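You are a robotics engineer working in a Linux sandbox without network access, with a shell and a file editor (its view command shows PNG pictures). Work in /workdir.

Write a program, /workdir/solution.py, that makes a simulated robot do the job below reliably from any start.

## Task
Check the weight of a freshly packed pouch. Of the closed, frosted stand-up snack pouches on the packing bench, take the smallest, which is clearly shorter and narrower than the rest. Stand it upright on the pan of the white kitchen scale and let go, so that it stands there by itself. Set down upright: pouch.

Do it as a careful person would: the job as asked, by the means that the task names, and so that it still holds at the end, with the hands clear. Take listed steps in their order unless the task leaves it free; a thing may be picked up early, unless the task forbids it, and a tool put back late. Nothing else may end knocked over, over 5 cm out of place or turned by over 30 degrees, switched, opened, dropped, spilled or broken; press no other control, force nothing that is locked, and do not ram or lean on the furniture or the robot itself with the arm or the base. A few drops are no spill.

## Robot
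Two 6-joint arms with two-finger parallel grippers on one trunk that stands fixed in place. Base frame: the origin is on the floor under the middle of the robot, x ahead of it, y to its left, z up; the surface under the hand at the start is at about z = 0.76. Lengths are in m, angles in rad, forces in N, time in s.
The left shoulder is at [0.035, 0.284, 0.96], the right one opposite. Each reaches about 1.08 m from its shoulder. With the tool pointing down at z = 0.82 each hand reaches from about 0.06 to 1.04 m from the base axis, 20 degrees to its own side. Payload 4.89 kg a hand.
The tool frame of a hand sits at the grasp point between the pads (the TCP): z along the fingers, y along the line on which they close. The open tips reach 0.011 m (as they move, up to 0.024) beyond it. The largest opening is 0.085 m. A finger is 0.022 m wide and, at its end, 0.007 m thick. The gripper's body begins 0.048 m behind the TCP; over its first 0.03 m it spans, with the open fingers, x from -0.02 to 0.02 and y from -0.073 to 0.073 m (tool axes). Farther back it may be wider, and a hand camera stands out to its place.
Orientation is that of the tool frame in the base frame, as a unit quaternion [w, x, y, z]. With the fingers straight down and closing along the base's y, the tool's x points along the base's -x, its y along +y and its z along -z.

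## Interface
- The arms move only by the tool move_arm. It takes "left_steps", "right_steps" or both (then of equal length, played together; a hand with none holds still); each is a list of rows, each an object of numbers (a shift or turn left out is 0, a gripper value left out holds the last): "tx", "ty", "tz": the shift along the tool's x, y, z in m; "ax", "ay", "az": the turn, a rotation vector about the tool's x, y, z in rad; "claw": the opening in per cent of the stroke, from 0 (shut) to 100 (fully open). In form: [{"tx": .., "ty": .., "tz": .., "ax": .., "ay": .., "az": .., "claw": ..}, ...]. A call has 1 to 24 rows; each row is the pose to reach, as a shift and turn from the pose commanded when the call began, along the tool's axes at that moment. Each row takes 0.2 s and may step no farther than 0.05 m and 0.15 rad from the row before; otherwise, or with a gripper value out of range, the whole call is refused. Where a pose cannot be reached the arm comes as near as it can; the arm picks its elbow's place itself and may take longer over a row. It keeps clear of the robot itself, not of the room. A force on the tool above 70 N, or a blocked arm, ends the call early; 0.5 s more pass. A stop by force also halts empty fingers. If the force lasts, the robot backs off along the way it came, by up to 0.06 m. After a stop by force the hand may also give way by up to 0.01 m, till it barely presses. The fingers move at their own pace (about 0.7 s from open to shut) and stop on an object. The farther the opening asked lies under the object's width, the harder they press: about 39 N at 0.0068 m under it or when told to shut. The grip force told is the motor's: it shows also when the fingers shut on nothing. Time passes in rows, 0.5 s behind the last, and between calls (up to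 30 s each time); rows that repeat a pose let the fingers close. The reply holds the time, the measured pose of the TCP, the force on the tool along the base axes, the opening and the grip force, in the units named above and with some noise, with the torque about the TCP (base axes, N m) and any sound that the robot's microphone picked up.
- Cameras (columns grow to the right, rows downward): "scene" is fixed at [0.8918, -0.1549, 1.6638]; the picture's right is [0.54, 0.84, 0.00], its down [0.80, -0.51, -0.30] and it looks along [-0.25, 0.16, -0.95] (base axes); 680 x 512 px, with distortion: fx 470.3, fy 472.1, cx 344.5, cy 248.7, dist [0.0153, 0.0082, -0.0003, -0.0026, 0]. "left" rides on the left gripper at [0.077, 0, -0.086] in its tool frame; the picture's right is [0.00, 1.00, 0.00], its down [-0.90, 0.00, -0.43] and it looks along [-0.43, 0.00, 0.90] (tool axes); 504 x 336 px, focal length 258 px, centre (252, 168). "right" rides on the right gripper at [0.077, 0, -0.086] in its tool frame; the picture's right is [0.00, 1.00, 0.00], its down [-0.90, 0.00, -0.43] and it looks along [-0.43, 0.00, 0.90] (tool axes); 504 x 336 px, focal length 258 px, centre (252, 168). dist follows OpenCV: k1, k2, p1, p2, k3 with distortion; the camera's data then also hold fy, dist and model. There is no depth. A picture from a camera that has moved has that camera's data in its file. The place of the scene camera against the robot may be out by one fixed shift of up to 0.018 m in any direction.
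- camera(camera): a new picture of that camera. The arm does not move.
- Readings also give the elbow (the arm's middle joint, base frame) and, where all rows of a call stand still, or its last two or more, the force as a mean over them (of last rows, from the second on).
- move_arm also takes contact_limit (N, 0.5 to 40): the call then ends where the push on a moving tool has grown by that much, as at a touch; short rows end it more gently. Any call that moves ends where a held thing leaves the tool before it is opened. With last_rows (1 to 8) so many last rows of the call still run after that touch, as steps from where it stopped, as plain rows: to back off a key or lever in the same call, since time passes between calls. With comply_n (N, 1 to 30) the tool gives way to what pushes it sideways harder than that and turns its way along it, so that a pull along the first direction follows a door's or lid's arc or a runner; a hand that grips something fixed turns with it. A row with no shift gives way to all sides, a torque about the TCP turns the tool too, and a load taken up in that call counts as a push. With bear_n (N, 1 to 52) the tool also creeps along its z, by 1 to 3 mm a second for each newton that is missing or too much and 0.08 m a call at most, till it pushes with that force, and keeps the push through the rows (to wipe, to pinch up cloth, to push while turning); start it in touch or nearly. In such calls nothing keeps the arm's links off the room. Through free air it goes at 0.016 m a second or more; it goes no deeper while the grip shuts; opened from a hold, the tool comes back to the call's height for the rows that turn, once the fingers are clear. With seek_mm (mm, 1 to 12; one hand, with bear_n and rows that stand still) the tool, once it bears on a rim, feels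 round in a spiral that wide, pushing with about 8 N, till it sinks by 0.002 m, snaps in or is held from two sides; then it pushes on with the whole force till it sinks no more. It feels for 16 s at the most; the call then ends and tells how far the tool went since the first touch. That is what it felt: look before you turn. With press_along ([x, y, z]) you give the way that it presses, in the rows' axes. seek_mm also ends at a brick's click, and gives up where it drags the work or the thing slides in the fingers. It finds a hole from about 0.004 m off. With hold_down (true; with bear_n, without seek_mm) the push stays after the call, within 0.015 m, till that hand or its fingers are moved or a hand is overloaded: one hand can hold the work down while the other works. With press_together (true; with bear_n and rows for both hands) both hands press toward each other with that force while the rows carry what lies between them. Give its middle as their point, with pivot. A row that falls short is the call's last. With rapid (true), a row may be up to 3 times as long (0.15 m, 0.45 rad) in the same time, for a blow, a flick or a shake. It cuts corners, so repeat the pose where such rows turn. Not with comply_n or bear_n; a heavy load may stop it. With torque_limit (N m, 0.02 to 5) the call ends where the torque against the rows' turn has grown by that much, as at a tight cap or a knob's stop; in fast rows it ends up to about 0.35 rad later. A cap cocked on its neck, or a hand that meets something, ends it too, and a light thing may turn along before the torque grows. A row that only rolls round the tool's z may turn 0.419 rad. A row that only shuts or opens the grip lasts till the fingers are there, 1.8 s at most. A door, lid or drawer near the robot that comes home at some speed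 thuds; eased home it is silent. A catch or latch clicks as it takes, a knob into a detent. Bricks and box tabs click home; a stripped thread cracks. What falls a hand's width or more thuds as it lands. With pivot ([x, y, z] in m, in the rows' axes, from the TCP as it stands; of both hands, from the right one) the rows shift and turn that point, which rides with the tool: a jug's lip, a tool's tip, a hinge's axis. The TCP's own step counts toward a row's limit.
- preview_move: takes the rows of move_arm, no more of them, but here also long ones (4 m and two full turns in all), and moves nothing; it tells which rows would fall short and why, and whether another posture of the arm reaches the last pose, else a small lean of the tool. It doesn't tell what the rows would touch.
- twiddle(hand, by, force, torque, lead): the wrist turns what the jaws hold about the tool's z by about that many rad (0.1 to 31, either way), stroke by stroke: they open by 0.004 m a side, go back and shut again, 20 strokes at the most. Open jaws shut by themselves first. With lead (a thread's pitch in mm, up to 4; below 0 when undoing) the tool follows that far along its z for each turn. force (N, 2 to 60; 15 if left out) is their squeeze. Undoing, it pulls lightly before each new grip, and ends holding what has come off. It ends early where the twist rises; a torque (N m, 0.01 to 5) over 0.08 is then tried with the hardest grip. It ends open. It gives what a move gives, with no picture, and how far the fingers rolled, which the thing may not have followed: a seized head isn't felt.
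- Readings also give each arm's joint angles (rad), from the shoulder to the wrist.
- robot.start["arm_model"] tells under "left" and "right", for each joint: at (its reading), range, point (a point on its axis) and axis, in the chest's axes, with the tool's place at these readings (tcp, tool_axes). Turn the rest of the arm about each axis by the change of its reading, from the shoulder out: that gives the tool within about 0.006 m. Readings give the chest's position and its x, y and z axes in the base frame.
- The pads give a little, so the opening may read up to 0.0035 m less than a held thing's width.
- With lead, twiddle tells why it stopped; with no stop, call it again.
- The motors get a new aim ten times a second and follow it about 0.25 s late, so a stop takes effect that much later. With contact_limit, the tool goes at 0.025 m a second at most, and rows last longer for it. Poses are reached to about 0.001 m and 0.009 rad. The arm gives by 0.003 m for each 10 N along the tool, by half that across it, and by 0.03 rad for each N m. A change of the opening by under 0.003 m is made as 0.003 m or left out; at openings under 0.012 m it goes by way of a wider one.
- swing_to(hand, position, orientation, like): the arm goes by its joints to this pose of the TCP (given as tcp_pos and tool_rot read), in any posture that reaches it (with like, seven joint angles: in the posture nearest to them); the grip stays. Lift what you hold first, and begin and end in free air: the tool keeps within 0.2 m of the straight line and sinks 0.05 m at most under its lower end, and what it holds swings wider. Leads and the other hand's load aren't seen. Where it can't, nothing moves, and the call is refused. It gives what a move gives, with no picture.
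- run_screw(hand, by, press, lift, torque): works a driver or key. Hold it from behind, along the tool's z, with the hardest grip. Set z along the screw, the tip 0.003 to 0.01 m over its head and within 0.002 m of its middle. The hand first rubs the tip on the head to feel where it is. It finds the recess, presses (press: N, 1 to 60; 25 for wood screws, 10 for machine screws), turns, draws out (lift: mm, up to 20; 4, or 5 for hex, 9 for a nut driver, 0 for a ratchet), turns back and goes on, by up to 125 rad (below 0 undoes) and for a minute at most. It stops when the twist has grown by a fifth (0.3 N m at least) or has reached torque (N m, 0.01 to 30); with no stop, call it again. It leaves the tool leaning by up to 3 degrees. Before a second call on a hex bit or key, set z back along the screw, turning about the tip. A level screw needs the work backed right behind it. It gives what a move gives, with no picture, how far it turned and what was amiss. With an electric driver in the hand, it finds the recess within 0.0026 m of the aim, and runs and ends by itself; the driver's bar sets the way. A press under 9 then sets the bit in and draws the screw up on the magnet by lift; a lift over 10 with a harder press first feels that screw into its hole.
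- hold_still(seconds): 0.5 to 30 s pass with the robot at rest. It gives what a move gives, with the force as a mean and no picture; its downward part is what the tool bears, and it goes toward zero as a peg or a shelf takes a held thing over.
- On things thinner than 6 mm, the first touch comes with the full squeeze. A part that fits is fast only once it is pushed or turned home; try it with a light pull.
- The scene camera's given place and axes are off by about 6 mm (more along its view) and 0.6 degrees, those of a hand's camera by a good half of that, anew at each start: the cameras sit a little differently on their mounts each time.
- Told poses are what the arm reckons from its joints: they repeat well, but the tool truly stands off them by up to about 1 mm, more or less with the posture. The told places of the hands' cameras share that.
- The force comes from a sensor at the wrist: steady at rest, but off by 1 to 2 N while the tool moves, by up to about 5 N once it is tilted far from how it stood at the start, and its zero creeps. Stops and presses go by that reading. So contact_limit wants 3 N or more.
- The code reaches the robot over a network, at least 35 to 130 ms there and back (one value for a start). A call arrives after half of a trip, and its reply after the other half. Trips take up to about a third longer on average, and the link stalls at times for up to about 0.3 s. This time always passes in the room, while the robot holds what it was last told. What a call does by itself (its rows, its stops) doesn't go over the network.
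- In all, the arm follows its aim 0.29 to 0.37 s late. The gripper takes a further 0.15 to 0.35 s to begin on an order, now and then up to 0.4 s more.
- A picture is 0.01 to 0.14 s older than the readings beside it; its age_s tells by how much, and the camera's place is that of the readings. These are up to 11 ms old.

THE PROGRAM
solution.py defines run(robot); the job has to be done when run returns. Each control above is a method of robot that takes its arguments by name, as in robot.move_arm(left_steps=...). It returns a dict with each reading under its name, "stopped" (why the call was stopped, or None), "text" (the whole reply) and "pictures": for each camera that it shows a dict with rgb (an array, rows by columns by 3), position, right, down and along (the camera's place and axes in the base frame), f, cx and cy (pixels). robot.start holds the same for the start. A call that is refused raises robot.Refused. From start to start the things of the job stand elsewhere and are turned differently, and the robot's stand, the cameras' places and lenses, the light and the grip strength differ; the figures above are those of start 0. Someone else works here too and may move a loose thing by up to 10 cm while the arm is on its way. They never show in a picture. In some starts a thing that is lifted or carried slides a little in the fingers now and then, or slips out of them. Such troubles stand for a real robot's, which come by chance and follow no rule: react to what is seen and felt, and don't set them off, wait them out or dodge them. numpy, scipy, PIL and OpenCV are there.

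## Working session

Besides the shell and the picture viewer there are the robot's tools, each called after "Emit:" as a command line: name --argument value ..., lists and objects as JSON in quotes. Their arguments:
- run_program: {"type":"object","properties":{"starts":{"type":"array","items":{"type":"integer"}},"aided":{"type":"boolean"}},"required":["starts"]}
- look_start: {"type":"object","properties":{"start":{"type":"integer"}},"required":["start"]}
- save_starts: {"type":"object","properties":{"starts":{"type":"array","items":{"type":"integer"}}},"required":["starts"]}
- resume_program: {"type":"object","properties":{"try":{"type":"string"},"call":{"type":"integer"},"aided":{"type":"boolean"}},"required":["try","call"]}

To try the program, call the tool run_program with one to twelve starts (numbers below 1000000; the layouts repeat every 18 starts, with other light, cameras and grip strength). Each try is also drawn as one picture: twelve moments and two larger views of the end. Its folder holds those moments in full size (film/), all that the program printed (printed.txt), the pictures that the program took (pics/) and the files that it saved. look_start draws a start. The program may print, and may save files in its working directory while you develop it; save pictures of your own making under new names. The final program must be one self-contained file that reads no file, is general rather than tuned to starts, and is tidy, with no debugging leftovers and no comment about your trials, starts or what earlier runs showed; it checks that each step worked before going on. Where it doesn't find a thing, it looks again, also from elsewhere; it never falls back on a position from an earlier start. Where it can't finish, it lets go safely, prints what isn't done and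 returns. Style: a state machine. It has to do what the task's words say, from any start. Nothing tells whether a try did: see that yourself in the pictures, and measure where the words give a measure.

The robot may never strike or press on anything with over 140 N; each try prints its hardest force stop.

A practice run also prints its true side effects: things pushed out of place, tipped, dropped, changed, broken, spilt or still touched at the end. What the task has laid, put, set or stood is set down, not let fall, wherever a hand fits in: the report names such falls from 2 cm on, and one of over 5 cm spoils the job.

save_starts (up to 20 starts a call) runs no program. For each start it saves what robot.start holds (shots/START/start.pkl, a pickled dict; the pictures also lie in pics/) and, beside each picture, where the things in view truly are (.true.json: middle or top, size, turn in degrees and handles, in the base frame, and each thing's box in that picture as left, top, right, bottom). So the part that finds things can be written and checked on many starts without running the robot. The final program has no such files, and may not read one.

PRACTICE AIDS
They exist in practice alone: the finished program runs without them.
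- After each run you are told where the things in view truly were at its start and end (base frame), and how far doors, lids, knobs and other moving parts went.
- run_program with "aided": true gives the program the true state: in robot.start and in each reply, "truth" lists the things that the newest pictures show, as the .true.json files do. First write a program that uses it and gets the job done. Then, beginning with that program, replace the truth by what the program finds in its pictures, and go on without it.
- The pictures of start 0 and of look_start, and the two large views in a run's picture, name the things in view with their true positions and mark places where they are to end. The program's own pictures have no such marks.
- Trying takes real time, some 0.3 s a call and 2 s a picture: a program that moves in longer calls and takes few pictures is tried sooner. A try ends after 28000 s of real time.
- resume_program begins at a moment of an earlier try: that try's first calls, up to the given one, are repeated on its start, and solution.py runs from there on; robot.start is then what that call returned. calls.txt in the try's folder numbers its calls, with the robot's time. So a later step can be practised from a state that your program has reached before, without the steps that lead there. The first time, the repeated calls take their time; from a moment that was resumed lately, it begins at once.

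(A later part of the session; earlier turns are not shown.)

View /workdir/pics/crop.png

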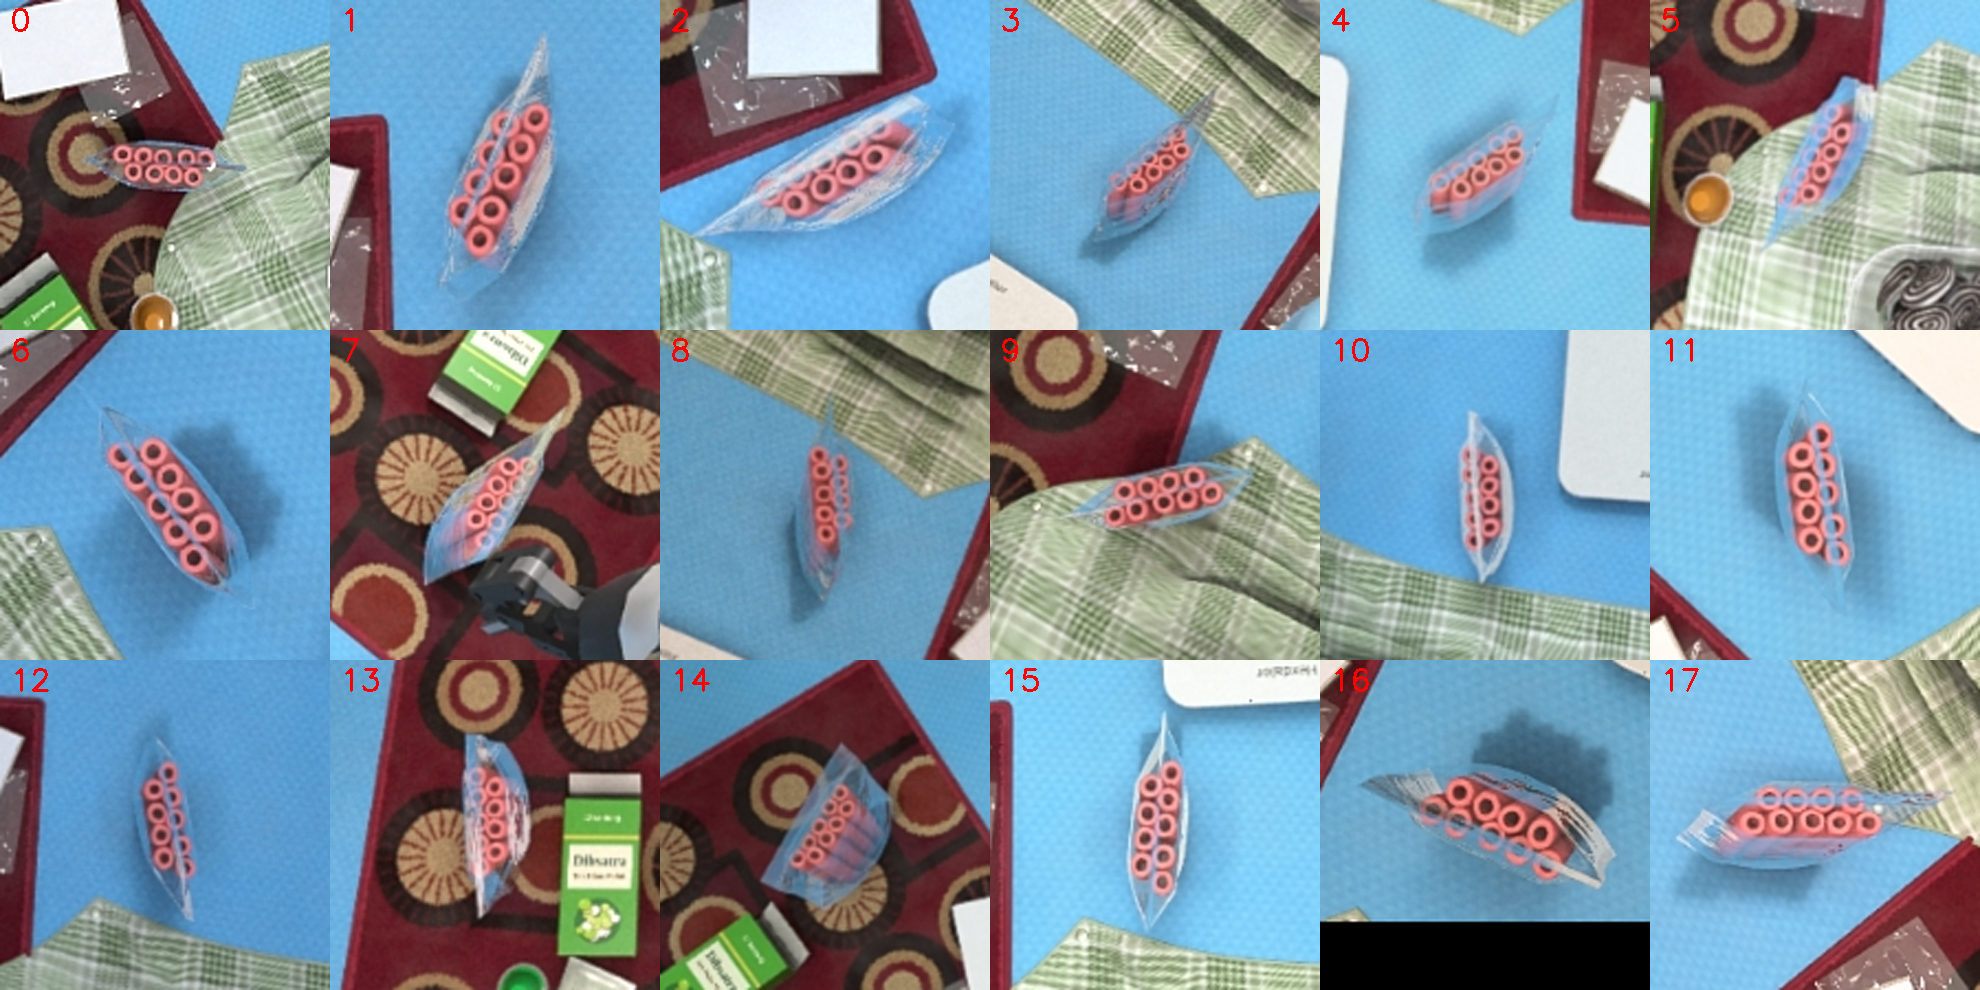

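View /workdir/pics/right.png

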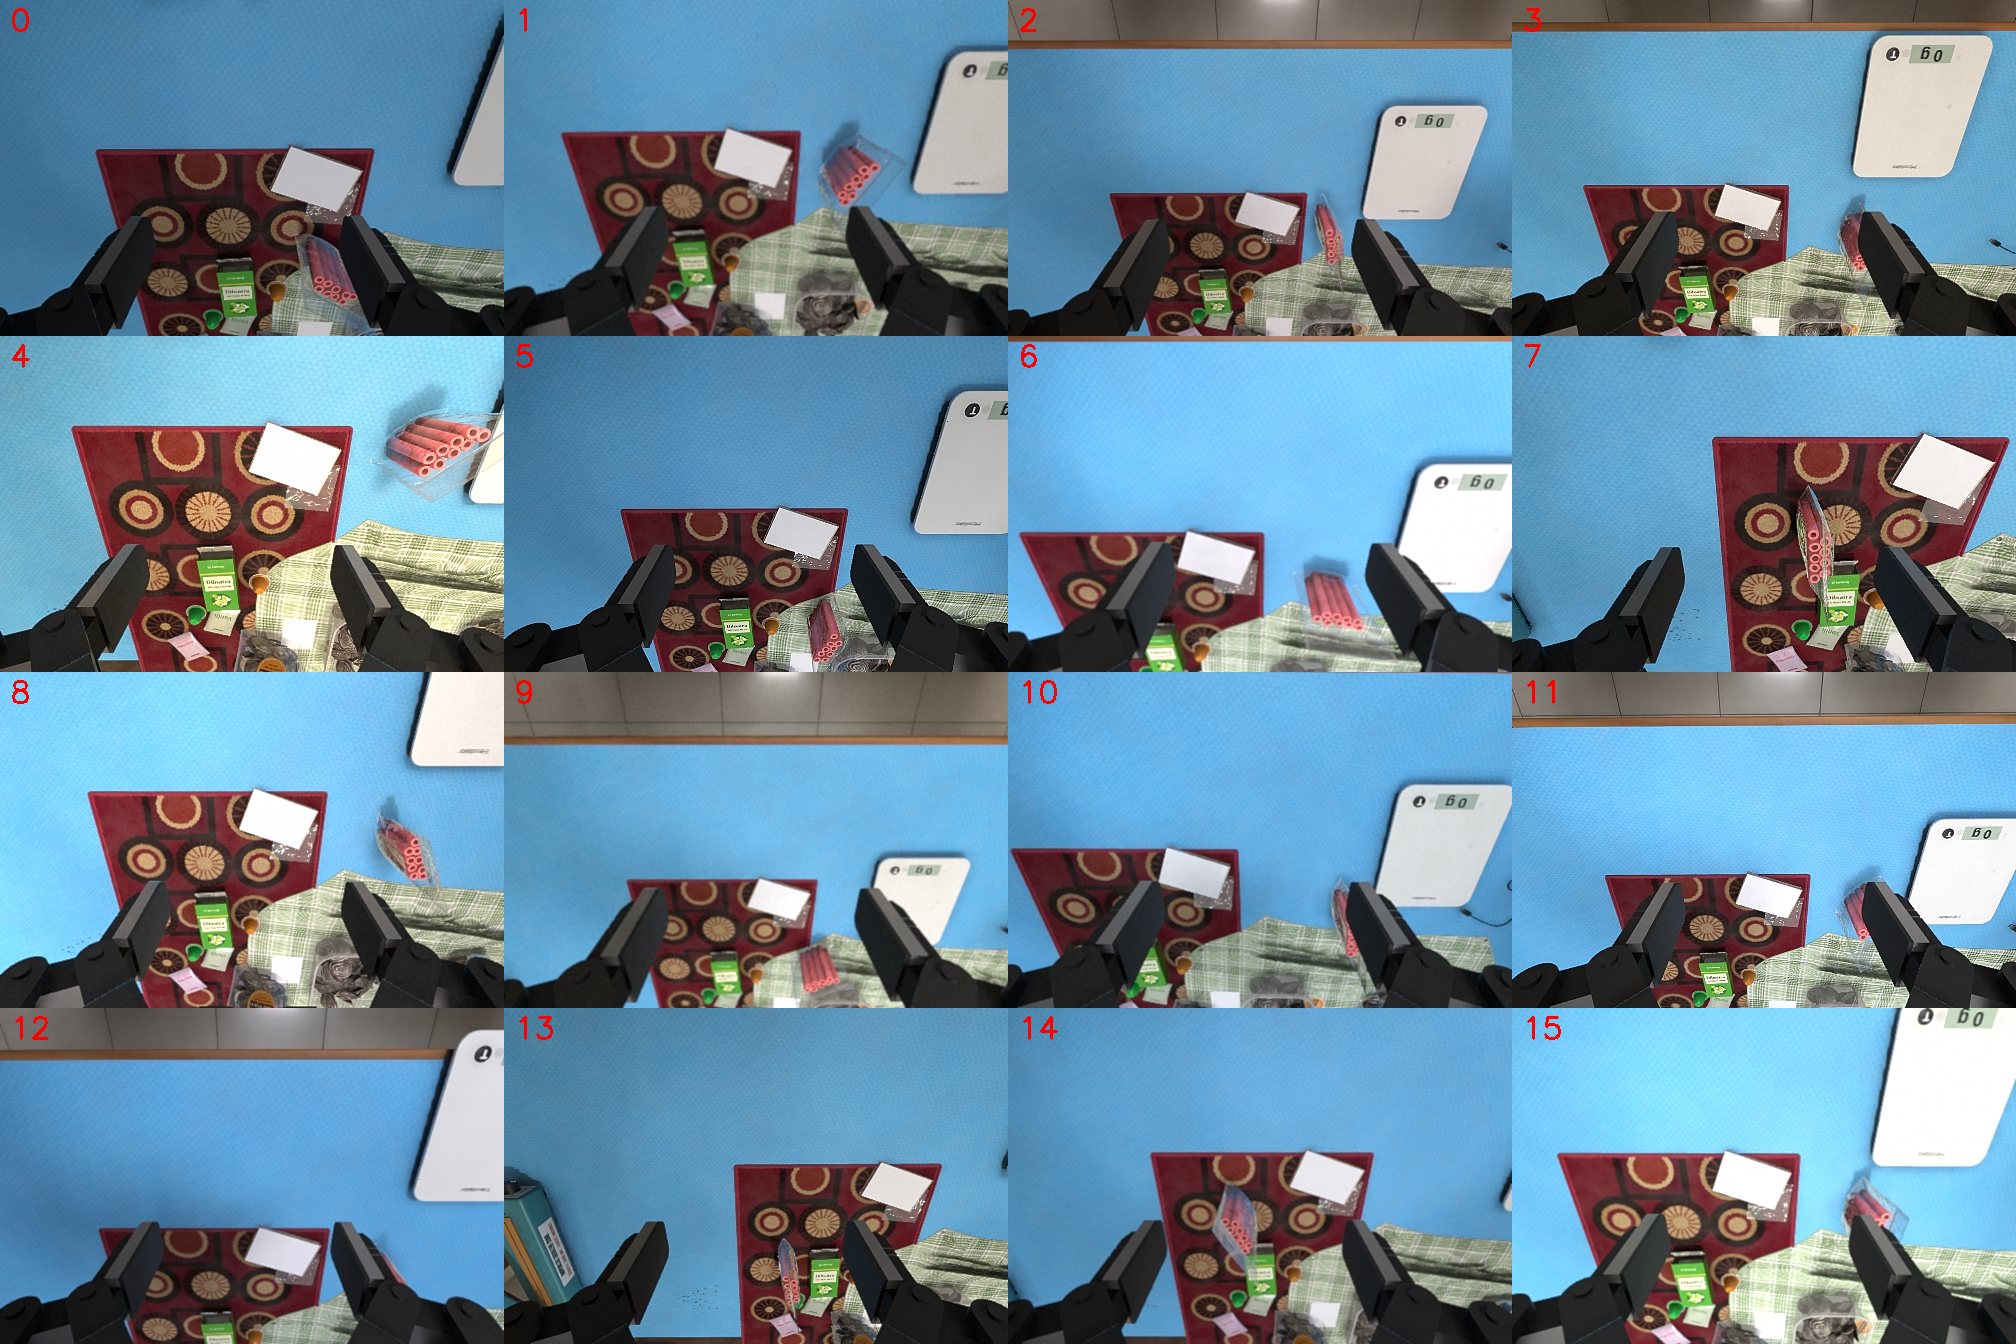

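Emit:
look_start --start 7

```text
t: 0.0
left_tcp_pos: [0.5383, 0.266, 1.07]
left_tool_rot: [0.0, 0.0, 1.0, 0.0]
left_wrist_force: [0.0, 0.0, 0.0]
left_moment: [0.0, 0.0, 0.0]
left_opening: 0.0851
left_gripper_force: 0.1
left_joint angles: [0.042, -0.002, 0.0, 1.759, 1.758, 1.571, 0.04]
left_elbow: [0.0592, 0.413, 1.3852]
right_tcp_pos: [0.6893, -0.3493, 1.0135]
right_tool_rot: [0.0, -0.001, 1.0, -0.001]
right_wrist_force: [0.0, 0.0, 0.0]
right_moment: [0.0, 0.0, 0.0]
right_opening: 0.0851
right_gripper_force: 0.0
right_joint angles: [-0.099, 0.34, 0.0, 1.503, 1.843, 1.573, -0.101]
right_elbow: [0.201, -0.4273, 1.3608]
chest position: [0.0002, -0.0, 0.96]
chest axes: [[1.0, -0.0002, 0.0], [0.0002, 1.0, 0.0], [0.0, 0.0, 1.0]]
pictures: runs/002_start7/pics/000_scene.png, runs/002_start7/pics/000_right.png, runs/002_start7/pics/000_left.png
```

```bash
cd /workdir; mkdir -p dev; cat > dev/base.py <<'EOF'
import numpy as np, cv2, pickle
from scipy.spatial.transform import Rotation as Rot

def q2R(q): return Rot.from_quat([q[1],q[2],q[3],q[0]]).as_matrix()
def down(yaw):
    "tool pointing down, tool -x along yaw"
    c,s=np.cos(yaw),np.sin(yaw)
    return np.array([[-c,-s,0],[-s,c,0],[0,0,-1.]])
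class Arm:
    def __init__(s,robot,hand):
        s.r=robot; s.h=hand; s.last=robot.start
        s.p=np.array(robot.start[hand+'_tcp_pos']); s.R=q2R(robot.start[hand+'_tool_rot']); s.claw=100
    def rows(s,p,R,step=0.04,astep=0.13):
        d=s.R.T@(np.array(p)-s.p); w=Rot.from_matrix(s.R.T@R).as_rotvec()
        n=int(max(1,np.ceil(np.linalg.norm(d)/step),np.ceil(np.linalg.norm(w)/astep)))
        return d,w,n
    def go(s,p,R=None,claw=None,step=0.04,astep=0.13,hold=0,**kw):
        R=s.R if R is None else R
        while True:
            d,w,n=s.rows(p,R,step,astep)
            m=min(n,24-hold)
            rows=[dict(zip(['tx','ty','tz','ax','ay','az'],map(float,np.r_[d,w]*(i+1)/n))) for i in range(m)]
            rows+= [dict(rows[-1]) for _ in range(hold)]
            if claw is not None:
                for r in rows: r['claw']=claw
            s.last=s.r.move_arm(**{s.h+'_steps':rows},**kw)
            s.p=s.p+s.R@d*m/n; s.R=s.R@Rot.from_rotvec(w*m/n).as_matrix()
            L=s.last
            print('go',np.round(s.p,4),'got',L[s.h+'_tcp_pos'],'F',L[s.h+'_wrist_force'],'M',L[s.h+'_moment'],'op',L[s.h+'_opening'],L[s.h+'_gripper_force'],L['stopped'],'t',L['t'],list(L.get('pictures',{})))
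            if L['stopped'] or np.linalg.norm(s.p-L[s.h+'_tcp_pos'])>0.004:
                print(L['text'])
                s.p=np.array(L[s.h+'_tcp_pos']); s.R=q2R(L[s.h+'_tool_rot']); return L
            if m==n: return L
def truth(rep,name):
    for t in rep.get('truth',[]):
        if name in t['name']: return t
EOF
cat > dev/e1.py <<'EOF'
def run(robot):
    print(type(robot.start['truth']))
    P=truth(robot.start,'pouch'); S=truth(robot.start,'scale pan')
    a=Arm(robot,'right')
    c=np.array(P['centre']); yaw=np.radians((P['yaw']+90)%180-90)
    R=down(yaw); u=np.array([np.cos(yaw),np.sin(yaw),0])
    top=P['foot_top_z'][1]
    r=a.go([c[0],c[1],top+0.12],R); print(r['text']); print(r.keys())
    robot.camera(camera='right')
    a.go([c[0],c[1],top+0.05],R); robot.camera(camera='right')
    a.go([c[0],c[1],top+0.02],R,claw=60); robot.camera(camera='right')
    a.go([c[0],c[1],top-0.012],R,step=0.01); robot.camera(camera='right')
    for cl in (30,20,15,10,5,0):
        r=a.go(a.p,claw=cl,hold=3); print(truth(r,'pouch'))
    robot.camera(camera='right'); robot.camera(camera='left')
    r=a.go(a.p+[0,0,0.04],step=0.01,hold=3); r=robot.camera(camera='right'); print(truth(r,'pouch'))
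    print(robot.hold_still(seconds=1)['text'])
    r=a.go([S['top'][0],S['top'][1],a.p[2]],step=0.02); r=robot.camera(camera='right'); print(truth(r,'pouch'));robot.camera(camera='scene'); robot.camera(camera='left')
    r=a.go(a.p-[0,0,0.03],step=0.003,contact_limit=3); print(r['text'])
    r=robot.camera(camera='right'); print(truth(r,'pouch'))
    a.go(a.p,claw=60,hold=3)
    a.go(a.p+[0,0,0.1],step=0.02)
    r=robot.camera(camera='right'); print(truth(r,'pouch')); robot.camera(camera='scene')
EOF
cat dev/base.py dev/e1.py > solution.py
```

```text
(no output)
```

Emit:
run_program --starts '[1]' --aided true

```text
start 1: the program ran to its end; ended at 36 s after 29 calls; force stops 0; side effects: none; picture: runs/003_start1/film.png
truly, at the start (base frame, m): small unlabelled pink wafer roll pouch middle [0.732, -0.026, 0.827], turned 151.0 degrees; kitchen scale pan top [0.698, 0.185, 0.778], turned -90.0 degrees; kitchen scale middle [0.68, 0.185, 0.769], turned -90.0 degrees; kitchen scale tare button middle [0.594, 0.13, 0.779], slid to -0.0 (shut 0.0, open 0.002); memo pad middle [0.729, -0.17, 0.764], turned -110.0 degrees; clear wrapper middle [0.771, -0.14, 0.76], its own corners [[0.738, -0.101, 0.76], [0.73, -0.17, 0.76], [0.805, -0.178, 0.76], [0.812, -0.109, 0.76]], 100% lying open; mains lead plug middle [0.687, 0.453, 0.767], turned -128.0 degrees; charging cable tip middle [0.814, 0.334, 0.763], turned -122.0 degrees; tea carton flap middle [0.877, -0.288, 0.768], turned to 52.0 degrees (shut 0.0, open 88.0); charging cable middle [0.774, 0.516, 0.763]; mains lead middle [0.784, 0.556, 0.763]; jelly cup middle [0.955, -0.214, 0.772], turned -90.0 degrees; tea carton middle [0.943, -0.284, 0.772], turned 94.0 degrees; foil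 tea packet middle [0.945, -0.283, 0.77], turned 94.0 degrees
truly, at the end (base frame, m): small unlabelled pink wafer roll pouch middle [0.699, 0.186, 0.845]; kitchen scale middle [0.68, 0.185, 0.769], turned -90.0 degrees; kitchen scale tare button middle [0.594, 0.13, 0.779], slid to -0.0 (shut 0.0, open 0.002); charging cable tip middle [0.814, 0.334, 0.763], turned -122.0 degrees; mains lead plug middle [0.687, 0.453, 0.767], turned -128.0 degrees; spiral biscuit middle [1.037, 0.266, 0.827], turned -95.0 degrees; spiral biscuit middle [1.041, 0.223, 0.795], turned -65.0 degrees; open pouch middle [1.067, 0.236, 0.856]; clear wrapper middle [0.771, -0.14, 0.76], its own corners [[0.738, -0.101, 0.76], [0.73, -0.17, 0.76], [0.805, -0.178, 0.76], [0.812, -0.109, 0.76]], 100% lying open; spiral biscuit middle [1.047, 0.27, 0.81], turned -99.0 degrees; spiral biscuit middle [1.017, 0.03, 0.784], turned -38.0 degrees; spiral biscuit middle [1.005, 0.014, 0.78], turned 79.0 degrees; charging cable middle [0.774, 0.516, 0.763]; spiral biscuit middle [1.054, 0.269, 0.804], turned 134.0 degrees; spiral biscuit middle [1.055, 0.241, 0.789], turned -159.0 degrees; spiral biscuit middle [1.053, 0.271, 0.794], turned 140.0 degrees
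truly, parts that move: kitchen scale tare button slides from 0 (shut) to 2 (open) mm: -0 at the start, -0 to -0 on the way, -0 at the end; tea carton flap turns from 0 (shut) to 88 (open) degrees: 52 at the start, 52 to 52 on the way, 52 at the end
ouch', 'centre': [0.696, 0.184, 0.86], 'corners': [[0.75, 0.16, 0.911], [0.643, 0.215, 0.899], [0.641, 0.211, 0.929], [0.744, 0.152, 0.791]], 'top_z': 0.929}
go [0.698 0.185 0.893] got [0.6976, 0.1851, 0.8946] F [0.6, 0.3, 1.6] M [-0.07, 0.08, 0.0] op 0.0012 11.0 None t 32.5 []
t: 32.5
left_tcp_pos: [0.6107, 0.2791, 1.0509]
left_tool_rot: [0.001, 0.001, 1.0, 0.0]
left_wrist_force: [0.2, 0.1, 0.2]
left_moment: [-0.01, 0.03, 0.0]
left_opening: 0.0853
left_gripper_force: 0.0
left_joint angles: [0.012, 0.164, 0.0, 1.628, 1.796, 1.571, 0.01]
left_elbow: [0.1288, 0.4121, 1.3791]
right_tcp_pos: [0.6976, 0.1851, 0.8946]
right_tool_rot: [-0.001, 0.25, 0.968, 0.001]
right_wrist_force: [0.6, 0.3, 1.6]
right_moment: [-0.07, 0.08, 0.0]
right_opening: 0.0012
right_gripper_force: 11.0
right_joint angles: [0.606, 1.091, 0.0, 0.531, 1.621, 1.567, 1.112]
right_elbow: [0.3659, -0.2001, 1.1559]
right joints allow a turn about the tool's z of: [1.92, -4.014]
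chest position: [-0.0, -0.0001, 0.9601]
chest axes: [[1.0, 0.0, 0.0], [0.0, 1.0, 0.0], [0.0, 0.0, 1.0]]
{'name': 'small unlabelled pink wafer roll pouch', 'centre': [0.698, 0.185, 0.842], 'corners': [[0.752, 0.16, 0.779], [0.646, 0.216, 0.865], [0.643, 0.211, 0.895], [0.749, 0.155, 0.779]], 'top_z': 0.909}
go [0.698 0.185 0.893] got [0.6976, 0.185, 0.8936] F [0.5, -0.1, 0.5] M [0.02, 0.06, 0.02] op 0.0512 0.1 None t 34.6 []
go [0.698 0.185 0.993] got [0.6989, 0.1828, 0.9735] F [14.4, 8.2, -35.6] M [-3.15, -1.52, -1.67] op 0.0512 0.0 None t 36.3 []
t: 36.3
left_tcp_pos: [0.6093, 0.2751, 1.0683]
left_tool_rot: [0.014, 0.009, 1.0, -0.02]
left_wrist_force: [-14.0, -8.4, 36.4]
left_moment: [-0.98, -0.3, -0.49]
left_opening: 0.0824
left_gripper_force: 0.1
left_joint angles: [0.002, 0.136, 0.0, 1.623, 1.787, 1.529, -0.016]
left_elbow: [0.1179, 0.4131, 1.381]
right_tcp_pos: [0.6989, 0.1828, 0.9735]
right_tool_rot: [0.039, 0.272, 0.961, -0.04]
right_wrist_force: [14.4, 8.2, -35.6]
right_moment: [-3.15, -1.52, -1.67]
right_opening: 0.0512
right_gripper_force: 0.0
right_joint angles: [0.634, 1.216, 0.0, 0.075, 1.276, 1.681, 1.187]
right_elbow: [0.3771, -0.1781, 1.107]
right joints allow a turn about the tool's z of: [1.92, -4.014]
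chest position: [-0.0, -0.0001, 0.9601]
chest axes: [[1.0, 0.0, 0.0], [0.0, 1.0, 0.0], [0.0, 0.0, 1.0]]
{'name': 'small unlabelled pink wafer roll pouch', 'centre': [0.699, 0.186, 0.845], 'corners': [[0.753, 0.161, 0.883], [0.645, 0.218, 0.882], [0.639, 0.209, 0.91], [0.749, 0.155, 0.779]], 'top_z': 0.912}
```

```bash
cd /workdir; ls runs/003_start1 runs/003_start1/pics runs/003_start1/film; cat runs/003_start1/printed.txt | head -90; cat runs/003_start1/calls.txt | cut -c1-200
```

```text
runs/003_start1:
calls.txt
film
film.png
pics
printed.txt
solution.py

runs/003_start1/film:
00_0s.png
01_6s.png
02_6s.png
03_12s.png
04_22s.png
05_29s.png
06_29s.png
07_30s.png
08_35s.png
09_36s.png
10_36s.png
11_36s.png

runs/003_start1/pics:
000_left.json
000_left.png
000_right.json
000_right.png
000_scene.json
000_scene.png
002_right.json
002_right.png
004_right.json
004_right.png
006_right.json
006_right.png
009_right.json
009_right.png
018_right.json
018_right.png
019_left.json
019_left.png
021_right.json
021_right.png
025_right.json
025_right.png
026_scene.json
026_scene.png
027_left.json
027_left.png
029_right.json
029_right.png
033_right.json
033_right.png
034_scene.json
034_scene.png
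<class 'list'>
go [ 0.732 -0.026  1.015] got [0.7317, -0.0255, 1.0151] F [0.0, 0.3, 0.5] M [-0.03, -0.03, -0.01] op 0.0853 0.0 None t 1.7 []
t: 1.7
left_tcp_pos: [0.6106, 0.2791, 1.0509]
left_tool_rot: [0.001, 0.001, 1.0, 0.0]
left_wrist_force: [0.0, 0.1, 0.6]
left_moment: [-0.02, 0.0, 0.0]
left_opening: 0.0853
left_gripper_force: 0.0
left_joint angles: [0.012, 0.164, 0.0, 1.628, 1.796, 1.571, 0.01]
left_elbow: [0.1288, 0.4121, 1.3791]
right_tcp_pos: [0.7317, -0.0255, 1.0151]
right_tool_rot: [-0.001, 0.251, 0.968, -0.003]
right_wrist_force: [0.0, 0.3, 0.5]
right_moment: [-0.03, -0.03, -0.01]
right_opening: 0.0853
right_gripper_force: 0.0
right_joint angles: [0.36, 0.712, 0.0, 0.922, 1.628, 1.574, 0.866]
right_elbow: [0.317, -0.3161, 1.2821]
right joints allow a turn about the tool's z of: [2.094, -3.84]
chest position: [-0.0001, -0.0001, 0.9601]
chest axes: [[1.0, 0.0001, 0.0001], [-0.0001, 1.0, 0.0], [-0.0001, 0.0, 1.0]]
dict_keys(['stopped', 'text', 't', 'left_tcp_pos', 'left_tool_rot', 'left_wrist_force', 'left_moment', 'left_opening', 'left_gripper_force', 'left_joint angles', 'left_elbow', 'right_tcp_pos', 'right_tool_rot', 'right_wrist_force', 'right_moment', 'right_opening', 'right_gripper_force', 'right_joint angles', 'right_elbow', "right joints allow a turn about the tool's z of", 'chest position', 'chest axes', 'truth', 'pictures'])
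go [ 0.732 -0.026  0.945] got [0.7319, -0.0256, 0.9452] F [0.5, 0.4, 1.1] M [-0.04, 0.06, 0.0] op 0.0853 0.1 None t 2.9 []
go [ 0.732 -0.026  0.915] got [0.7321, -0.0254, 0.9153] F [1.4, -0.3, 0.4] M [0.05, 0.19, 0.0] op 0.0512 0.1 None t 4.5 []
go [ 0.732 -0.026  0.883] got [0.7323, -0.0257, 0.8832] F [0.4, 0.4, 0.9] M [-0.07, 0.07, 0.0] op 0.0512 0.0 None t 6.0 []
go [ 0.732 -0.026  0.883] got [0.7323, -0.0257, 0.8832] F [0.3, 0.3, 0.7] M [-0.04, 0.05, -0.01] op 0.0252 0.0 None t 8.2 []
{'name': 'small unlabelled pink wafer roll pouch', 'centre': [0.732, -0.026, 0.827], 'size': [0.123, 0.036, 0.135], 'yaw': 151.0, 'tilt': 0, 'foot_top_z': [0.76, 0.895]}
go [ 0.732 -0.026  0.883] got [0.7323, -0.0257, 0.8832] F [0.4, 0.4, 1.0] M [-0.07, 0.07, -0.01] op 0.0172 0.0 None t 10.1 []
{'name': 'small unlabelled pink wafer roll pouch', 'centre': [0.732, -0.026, 0.827], 'size': [0.123, 0.036, 0.135], 'yaw': 151.0, 'tilt': 0, 'foot_top_z': [0.76, 0.895]}
go [ 0.732 -0.026  0.883] got [0.7323, -0.0257, 0.8832] F [0.2, 0.4, 0.6] M [-0.06, 0.04, -0.01] op 0.0132 0.1 None t 12.0 []
{'name': 'small unlabelled pink wafer roll pouch', 'centre': [0.732, -0.026, 0.827], 'size': [0.123, 0.036, 0.135], 'yaw': 151.0, 'tilt': 0, 'foot_top_z': [0.76, 0.895]}
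go [ 0.732 -0.026  0.883] got [0.7323, -0.0257, 0.8833] F [0.3, 0.1, 0.6] M [-0.02, 0.05, -0.01] op 0.0084 0.2 None t 14.3 []
{'name': 'small unlabelled pink wafer roll pouch', 'centre': [0.734, -0.026, 0.827], 'corners': [[0.786, -0.051, 0.894], [0.678, 0.004, 0.894], [0.677, 0.002, 0.894], [0.783, -0.058, 0.761]], 'top_z': 0.894}
go [ 0.732 -0.026  0.883] got [0.7323, -0.0257, 0.8834] F [0.1, 0.1, 1.2] M [-0.02, 0.02, -0.02] op 0.0016 10.6 None t 16.2 []
{'name': 'small unlabelled pink wafer roll pouch', 'centre': [0.735, -0.027, 0.826], 'corners': [[0.788, -0.055, 0.761], [0.682, 0.003, 0.864], [0.68, -0.001, 0.879], [0.785, -0.059, 0.761]], 'top_z': 0.894}
go [ 0.732 -0.026  0.883] got [0.7323, -0.0257, 0.8834] F [0.4, 0.1, 1.1] M [-0.02, 0.05, -0.01] op 0.0016 11.1 None t 22.4 []
{'name': 'small unlabelled pink wafer roll pouch', 'centre': [0.735, -0.027, 0.826], 'corners': [[0.789, -0.054, 0.761], [0.681, 0.004, 0.863], [0.678, 0.001, 0.893], [0.786, -0.058, 0.761]], 'top_z': 0.895}
go [ 0.732 -0.026  0.923] got [0.7323, -0.0259, 0.9235] F [0.4, 0.2, 0.0] M [-0.04, 0.04, -0.02] op 0.0016 10.4 None t 24.9 []
{'name': 'small unlabelled pink wafer roll pouch', 'centre': [0.733, -0.026, 0.862], 'corners': [[0.785, -0.051, 0.929], [0.68, 0.005, 0.902], [0.677, 0.0, 0.931], [0.783, -0.057, 0.884]], 'top_z': 0.931}
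t: 26.5
left_tcp_pos: [0.6107, 0.2791, 1.0509]
left_tool_rot: [0.001, 0.001, 1.0, 0.0]
left_wrist_force: [0.0, 0.0, 0.2]
left_mean force: [0.04, 0.05, 0.4]
left_moment: [0.0, 0.01, -0.01]
left_opening: 0.0853
left_gripper_force: 0.1
left_joint angles: [0.012, 0.164, 0.0, 1.628, 1.796, 1.571, 0.01]
left_elbow: [0.1288, 0.4121, 1.3791]
right_tcp_pos: [0.7323, -0.0259, 0.9234]
right_tool_rot: [0.0, 0.25, 0.968, -0.002]
right_wrist_force: [0.6, 0.2, 0.0]
right_mean force: [0.47, 0.34, -0.08]
right_moment: [-0.04, 0.08, -0.02]
right_opening: 0.0016
right_gripper_force: 10.7
right_joint angles: [0.358, 0.754, 0.0, 1.086, 1.836, 1.573, 0.866]
right_elbow: [0.3299, -0.3109, 1.2699]
chest position: [-0.0, -0.0001, 0.9601]
chest axes: [[1.0, 0.0, 0.0], [0.0, 1.0, 0.0], [0.0, 0.0, 1.0]]
go [0.698 0.185 0.923] got [0.6978, 0.1848, 0.9235] F [0.7, 0.3, -0.5] M [-0.04, 0.09, -0.03] op 0.0012 10.7 None t 29.4 []
{'name': 'small unlabelled pink wafer roll pouch', 'centre': [0.696, 0.184, 0.86], 'corners': [[0.75, 0.16, 0.911], [0.643, 0.215, 0.899], [0.641, 0.211, 0.929], [0.744, 0.152, 0.791]], 'top_z': 0.929}
go [0.698 0.185 0.893] got [0.6976, 0.1851, 0.8946] F [0.6, 0.3, 1.6] M [-0.07, 0.08, 0.0] op 0.0012 11.0 None t 32.5 []
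t: 32.5
left_tcp_pos: [0.6107, 0.2791, 1.0509]
left_tool_rot: [0.001, 0.001, 1.0, 0.0]
left_wrist_force: [0.2, 0.1, 0.2]
left_moment: [-0.01, 0.03, 0.0]
left_opening: 0.0853
left_gripper_force: 0.0
left_joint angles: [0.012, 0.164, 0.0, 1.628, 1.796, 1.571, 0.01]
left_elbow: [0.1288, 0.4121, 1.3791]
right_tcp_pos: [0.6976, 0.1851, 0.8946]
right_tool_rot: [-0.001, 0.25, 0.968, 0.001]
right_wrist_force: [0.6, 0.3, 1.6]
right_moment: [-0.07, 0.08, 0.0]
right_opening: 0.0012
right_gripper_force: 11.0
right_joint angles: [0.606, 1.091, 0.0, 0.531, 1.621, 1.567, 1.112]
right_elbow: [0.3659, -0.2001, 1.1559]
right joints allow a turn about the tool's z of: [1.92, -4.014]
chest position: [-0.0, -0.0001, 0.9601]
chest axes: [[1.0, 0.0, 0.0], [0.0, 1.0, 0.0], [0.0, 0.0, 1.0]]
{'name': 'small unlabelled pink wafer roll pouch', 'centre': [0.698, 0.185, 0.842], 'corners': [[0.752, 0.16, 0.779], [0.646, 0.216, 0.865], [0.643, 0.211, 0.895], [0.749, 0.155, 0.779]], 'top_z': 0.909}
go [0.698 0.185 0.893] got [0.6976, 0.185, 0.8936] F [0.5, -0.1, 0.5] M [0.02, 0.06, 0.02] op 0.0512 0.1 None t 34.6 []
go [0.698 0.185 0.993] got [0.6989, 0.1828, 0.9735] F [14.4, 8.2, -35.6] M [-3.15, -1.52, -1.67] op 0.0512 0.0 None t 36.3 []
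t: 36.3
left_tcp_pos: [0.6093, 0.2751, 1.0683]
left_tool_rot: [0.014, 0.009, 1.0, -0.02]
1 1.7 s move_arm
2 1.8 s camera
3 2.9 s move_arm
4 2.9 s camera
5 4.5 s move_arm
6 4.5 s camera
7 6.0 s move_arm
8 6.1 s camera
9 8.2 s move_arm
10 10.1 s move_arm
11 12.0 s move_arm
12 14.3 s move_arm
13 16.2 s move_arm
14 22.4 s move_arm
15 22.5 s camera
16 22.6 s camera
17 24.9 s move_arm
18 24.9 s camera
19 26.5 s hold_still
20 29.4 s move_arm
21 29.4 s camera
22 29.5 s camera
23 29.6 s camera
24 32.5 s move_arm
25 32.5 s camera
26 34.6 s move_arm
27 36.3 s move_arm
28 36.4 s camera
29 36.4 s camera
```

View /workdir/runs/003_start1/film.png

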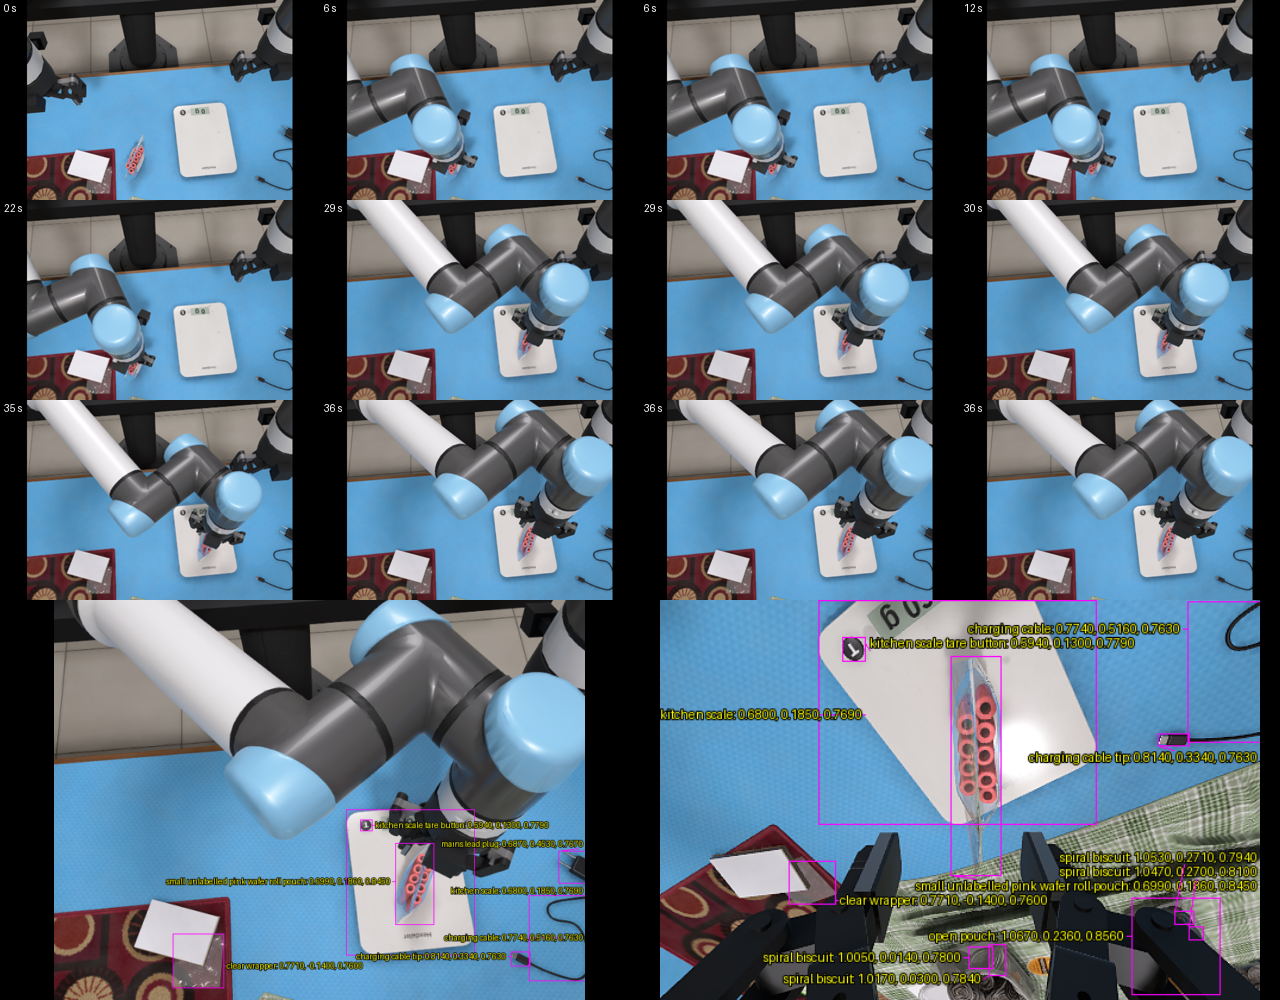

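```bash
cd /workdir; cat > dev/mont.py <<'EOF'
import sys,cv2,numpy as np,os
def mont(files,out,cols=4,scale=1.0):
    ims=[]
    for f in files:
        im=cv2.imread(f); 
        im=cv2.resize(im,(int(504*scale),int(336*scale)),interpolation=cv2.INTER_CUBIC if im.shape[1]<504*scale else cv2.INTER_AREA)
        parts=f.split('/'); cv2.putText(im,(parts[-3] if len(parts)>2 else '')+' '+parts[-1][:-4],(5,18),0,0.55,(0,255,255),2); ims.append(im)
    while len(ims)%cols: ims.append(np.zeros_like(ims[0]))
    cv2.imwrite(out,np.vstack([np.hstack(ims[i:i+cols]) for i in range(0,len(ims),cols)]))
if __name__=='__main__':
    mont(sys.argv[4:],sys.argv[1],int(sys.argv[2]),float(sys.argv[3]))
EOF
python3 dev/mont.py pics/a.png 3 1.3 runs/003_start1/pics/0{02,04,06,09,18,21,25,29,33}_right.png
```

```text
(no output)
```

View /workdir/pics/a.png

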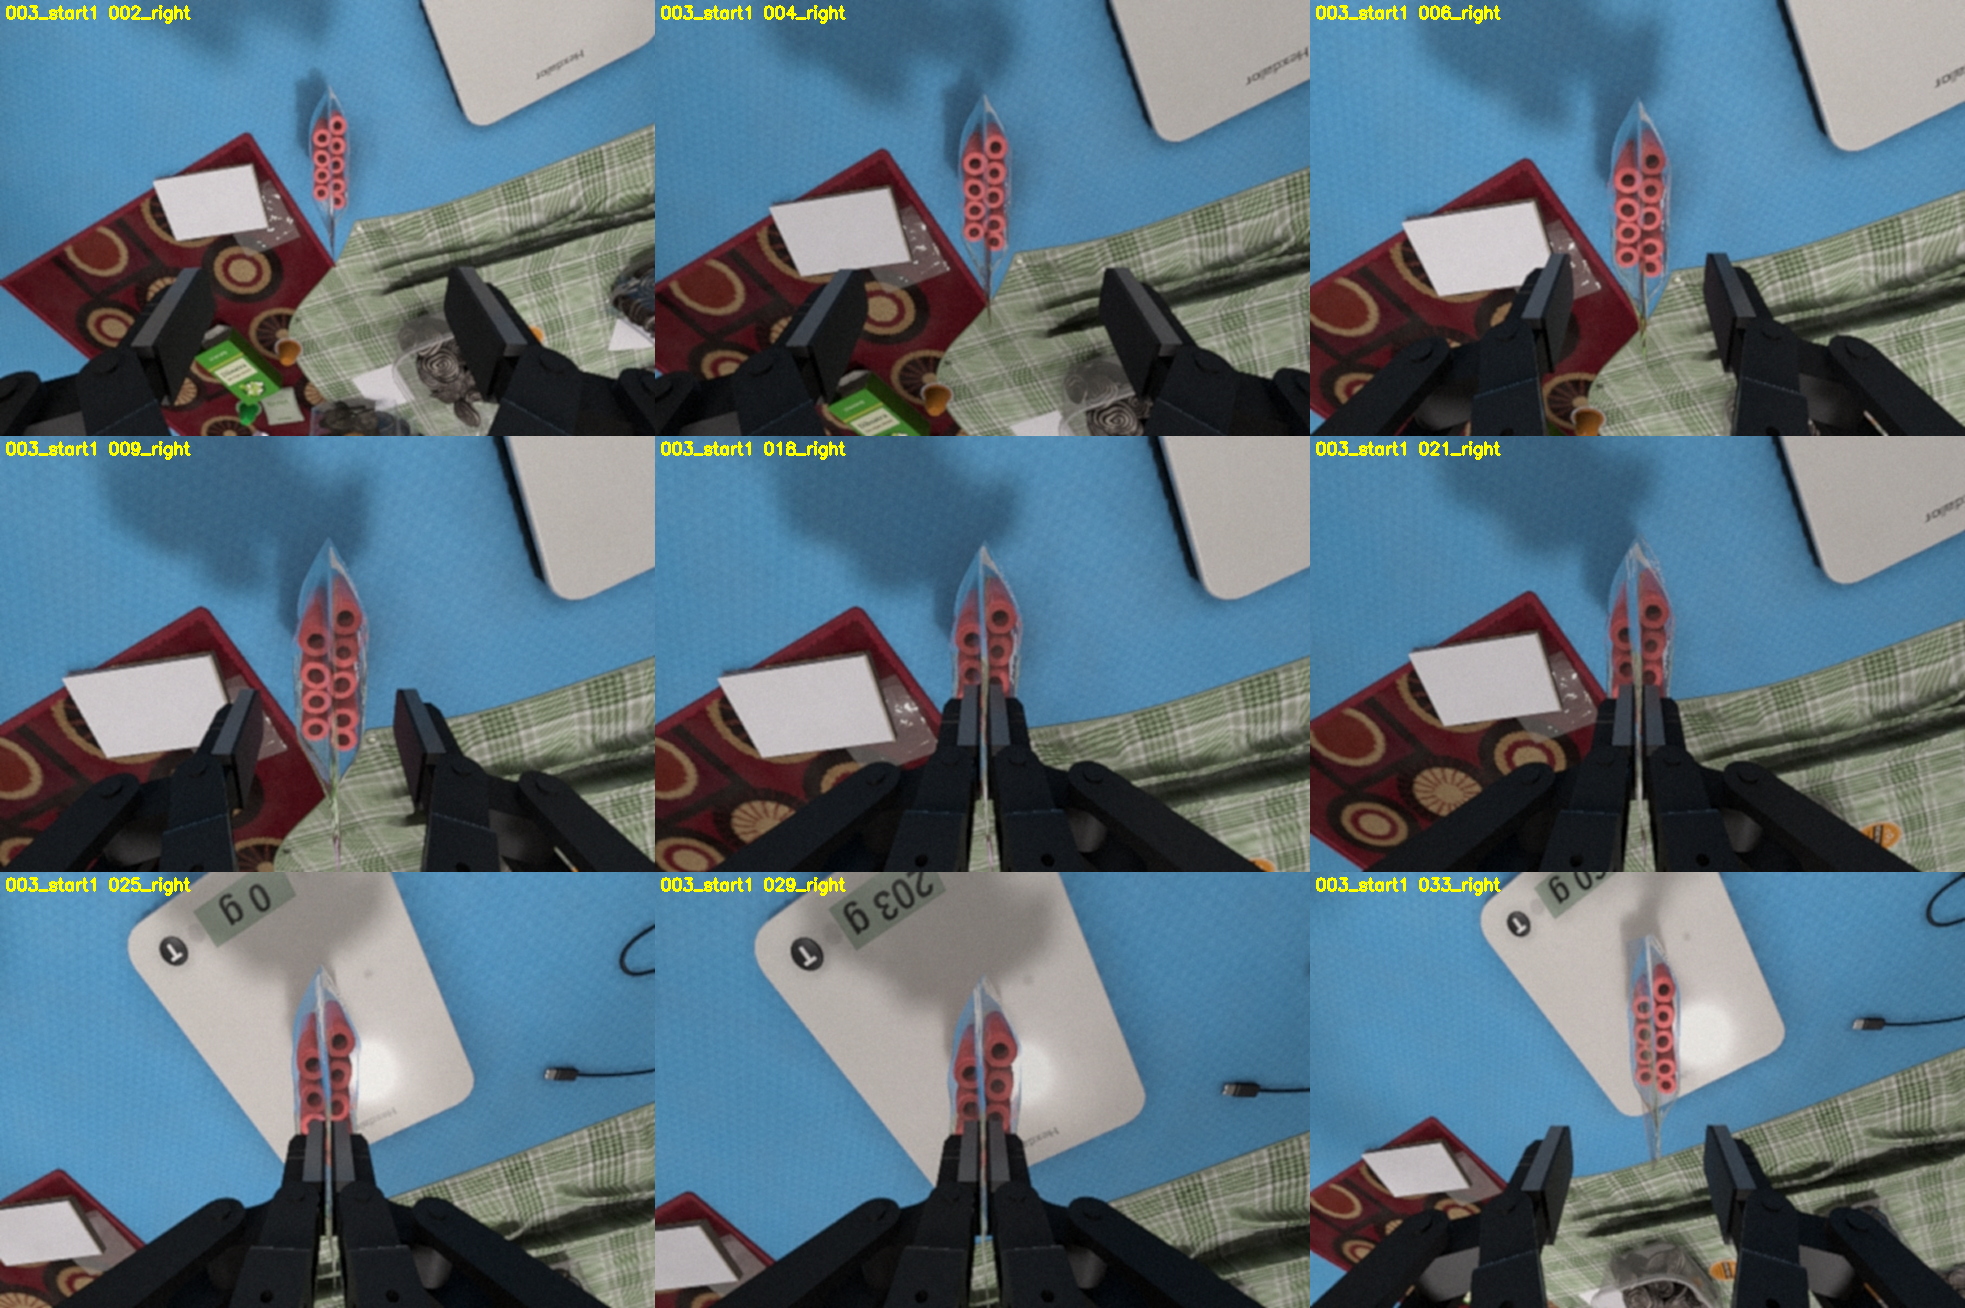

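Emit:
save_starts --starts '[18,19,20,21,22,23,24,25,26,27,28,29,30,31,32,33,34,35,36,37]'

```text
shots/18: start.pkl, pics/000_scene.true.json, pics/000_right.true.json, pics/000_left.true.json
shots/19: start.pkl, pics/000_scene.true.json, pics/000_right.true.json, pics/000_left.true.json
shots/20: start.pkl, pics/000_scene.true.json, pics/000_right.true.json, pics/000_left.true.json
shots/21: start.pkl, pics/000_scene.true.json, pics/000_right.true.json, pics/000_left.true.json
shots/22: start.pkl, pics/000_scene.true.json, pics/000_right.true.json, pics/000_left.true.json
shots/23: start.pkl, pics/000_scene.true.json, pics/000_right.true.json, pics/000_left.true.json
shots/24: start.pkl, pics/000_scene.true.json, pics/000_right.true.json, pics/000_left.true.json
shots/25: start.pkl, pics/000_scene.true.json, pics/000_right.true.json, pics/000_left.true.json
shots/26: start.pkl, pics/000_scene.true.json, pics/000_right.true.json, pics/000_left.true.json
shots/27: start.pkl, pics/000_scene.true.json, pics/000_right.true.json, pics/000_left.true.json
shots/28: start.pkl, pics/000_scene.true.json, pics/000_right.true.json, pics/000_left.true.json
shots/29: start.pkl, pics/000_scene.true.json, pics/000_right.true.json, pics/000_left.true.json
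shots/30: start.pkl, pics/000_scene.true.json, pics/000_right.true.json, pics/000_left.true.json
shots/31: start.pkl, pics/000_scene.true.json, pics/000_right.true.json, pics/000_left.true.json
shots/32: start.pkl, pics/000_scene.true.json, pics/000_right.true.json, pics/000_left.true.json
shots/33: start.pkl, pics/000_scene.true.json, pics/000_right.true.json, pics/000_left.true.json
shots/34: start.pkl, pics/000_scene.true.json, pics/000_right.true.json, pics/000_left.true.json
shots/35: start.pkl, pics/000_scene.true.json, pics/000_right.true.json, pics/000_left.true.json
shots/36: start.pkl, pics/000_scene.true.json, pics/000_right.true.json, pics/000_left.true.json
shots/37: start.pkl, pics/000_scene.true.json, pics/000_right.true.json, pics/000_left.true.json
```

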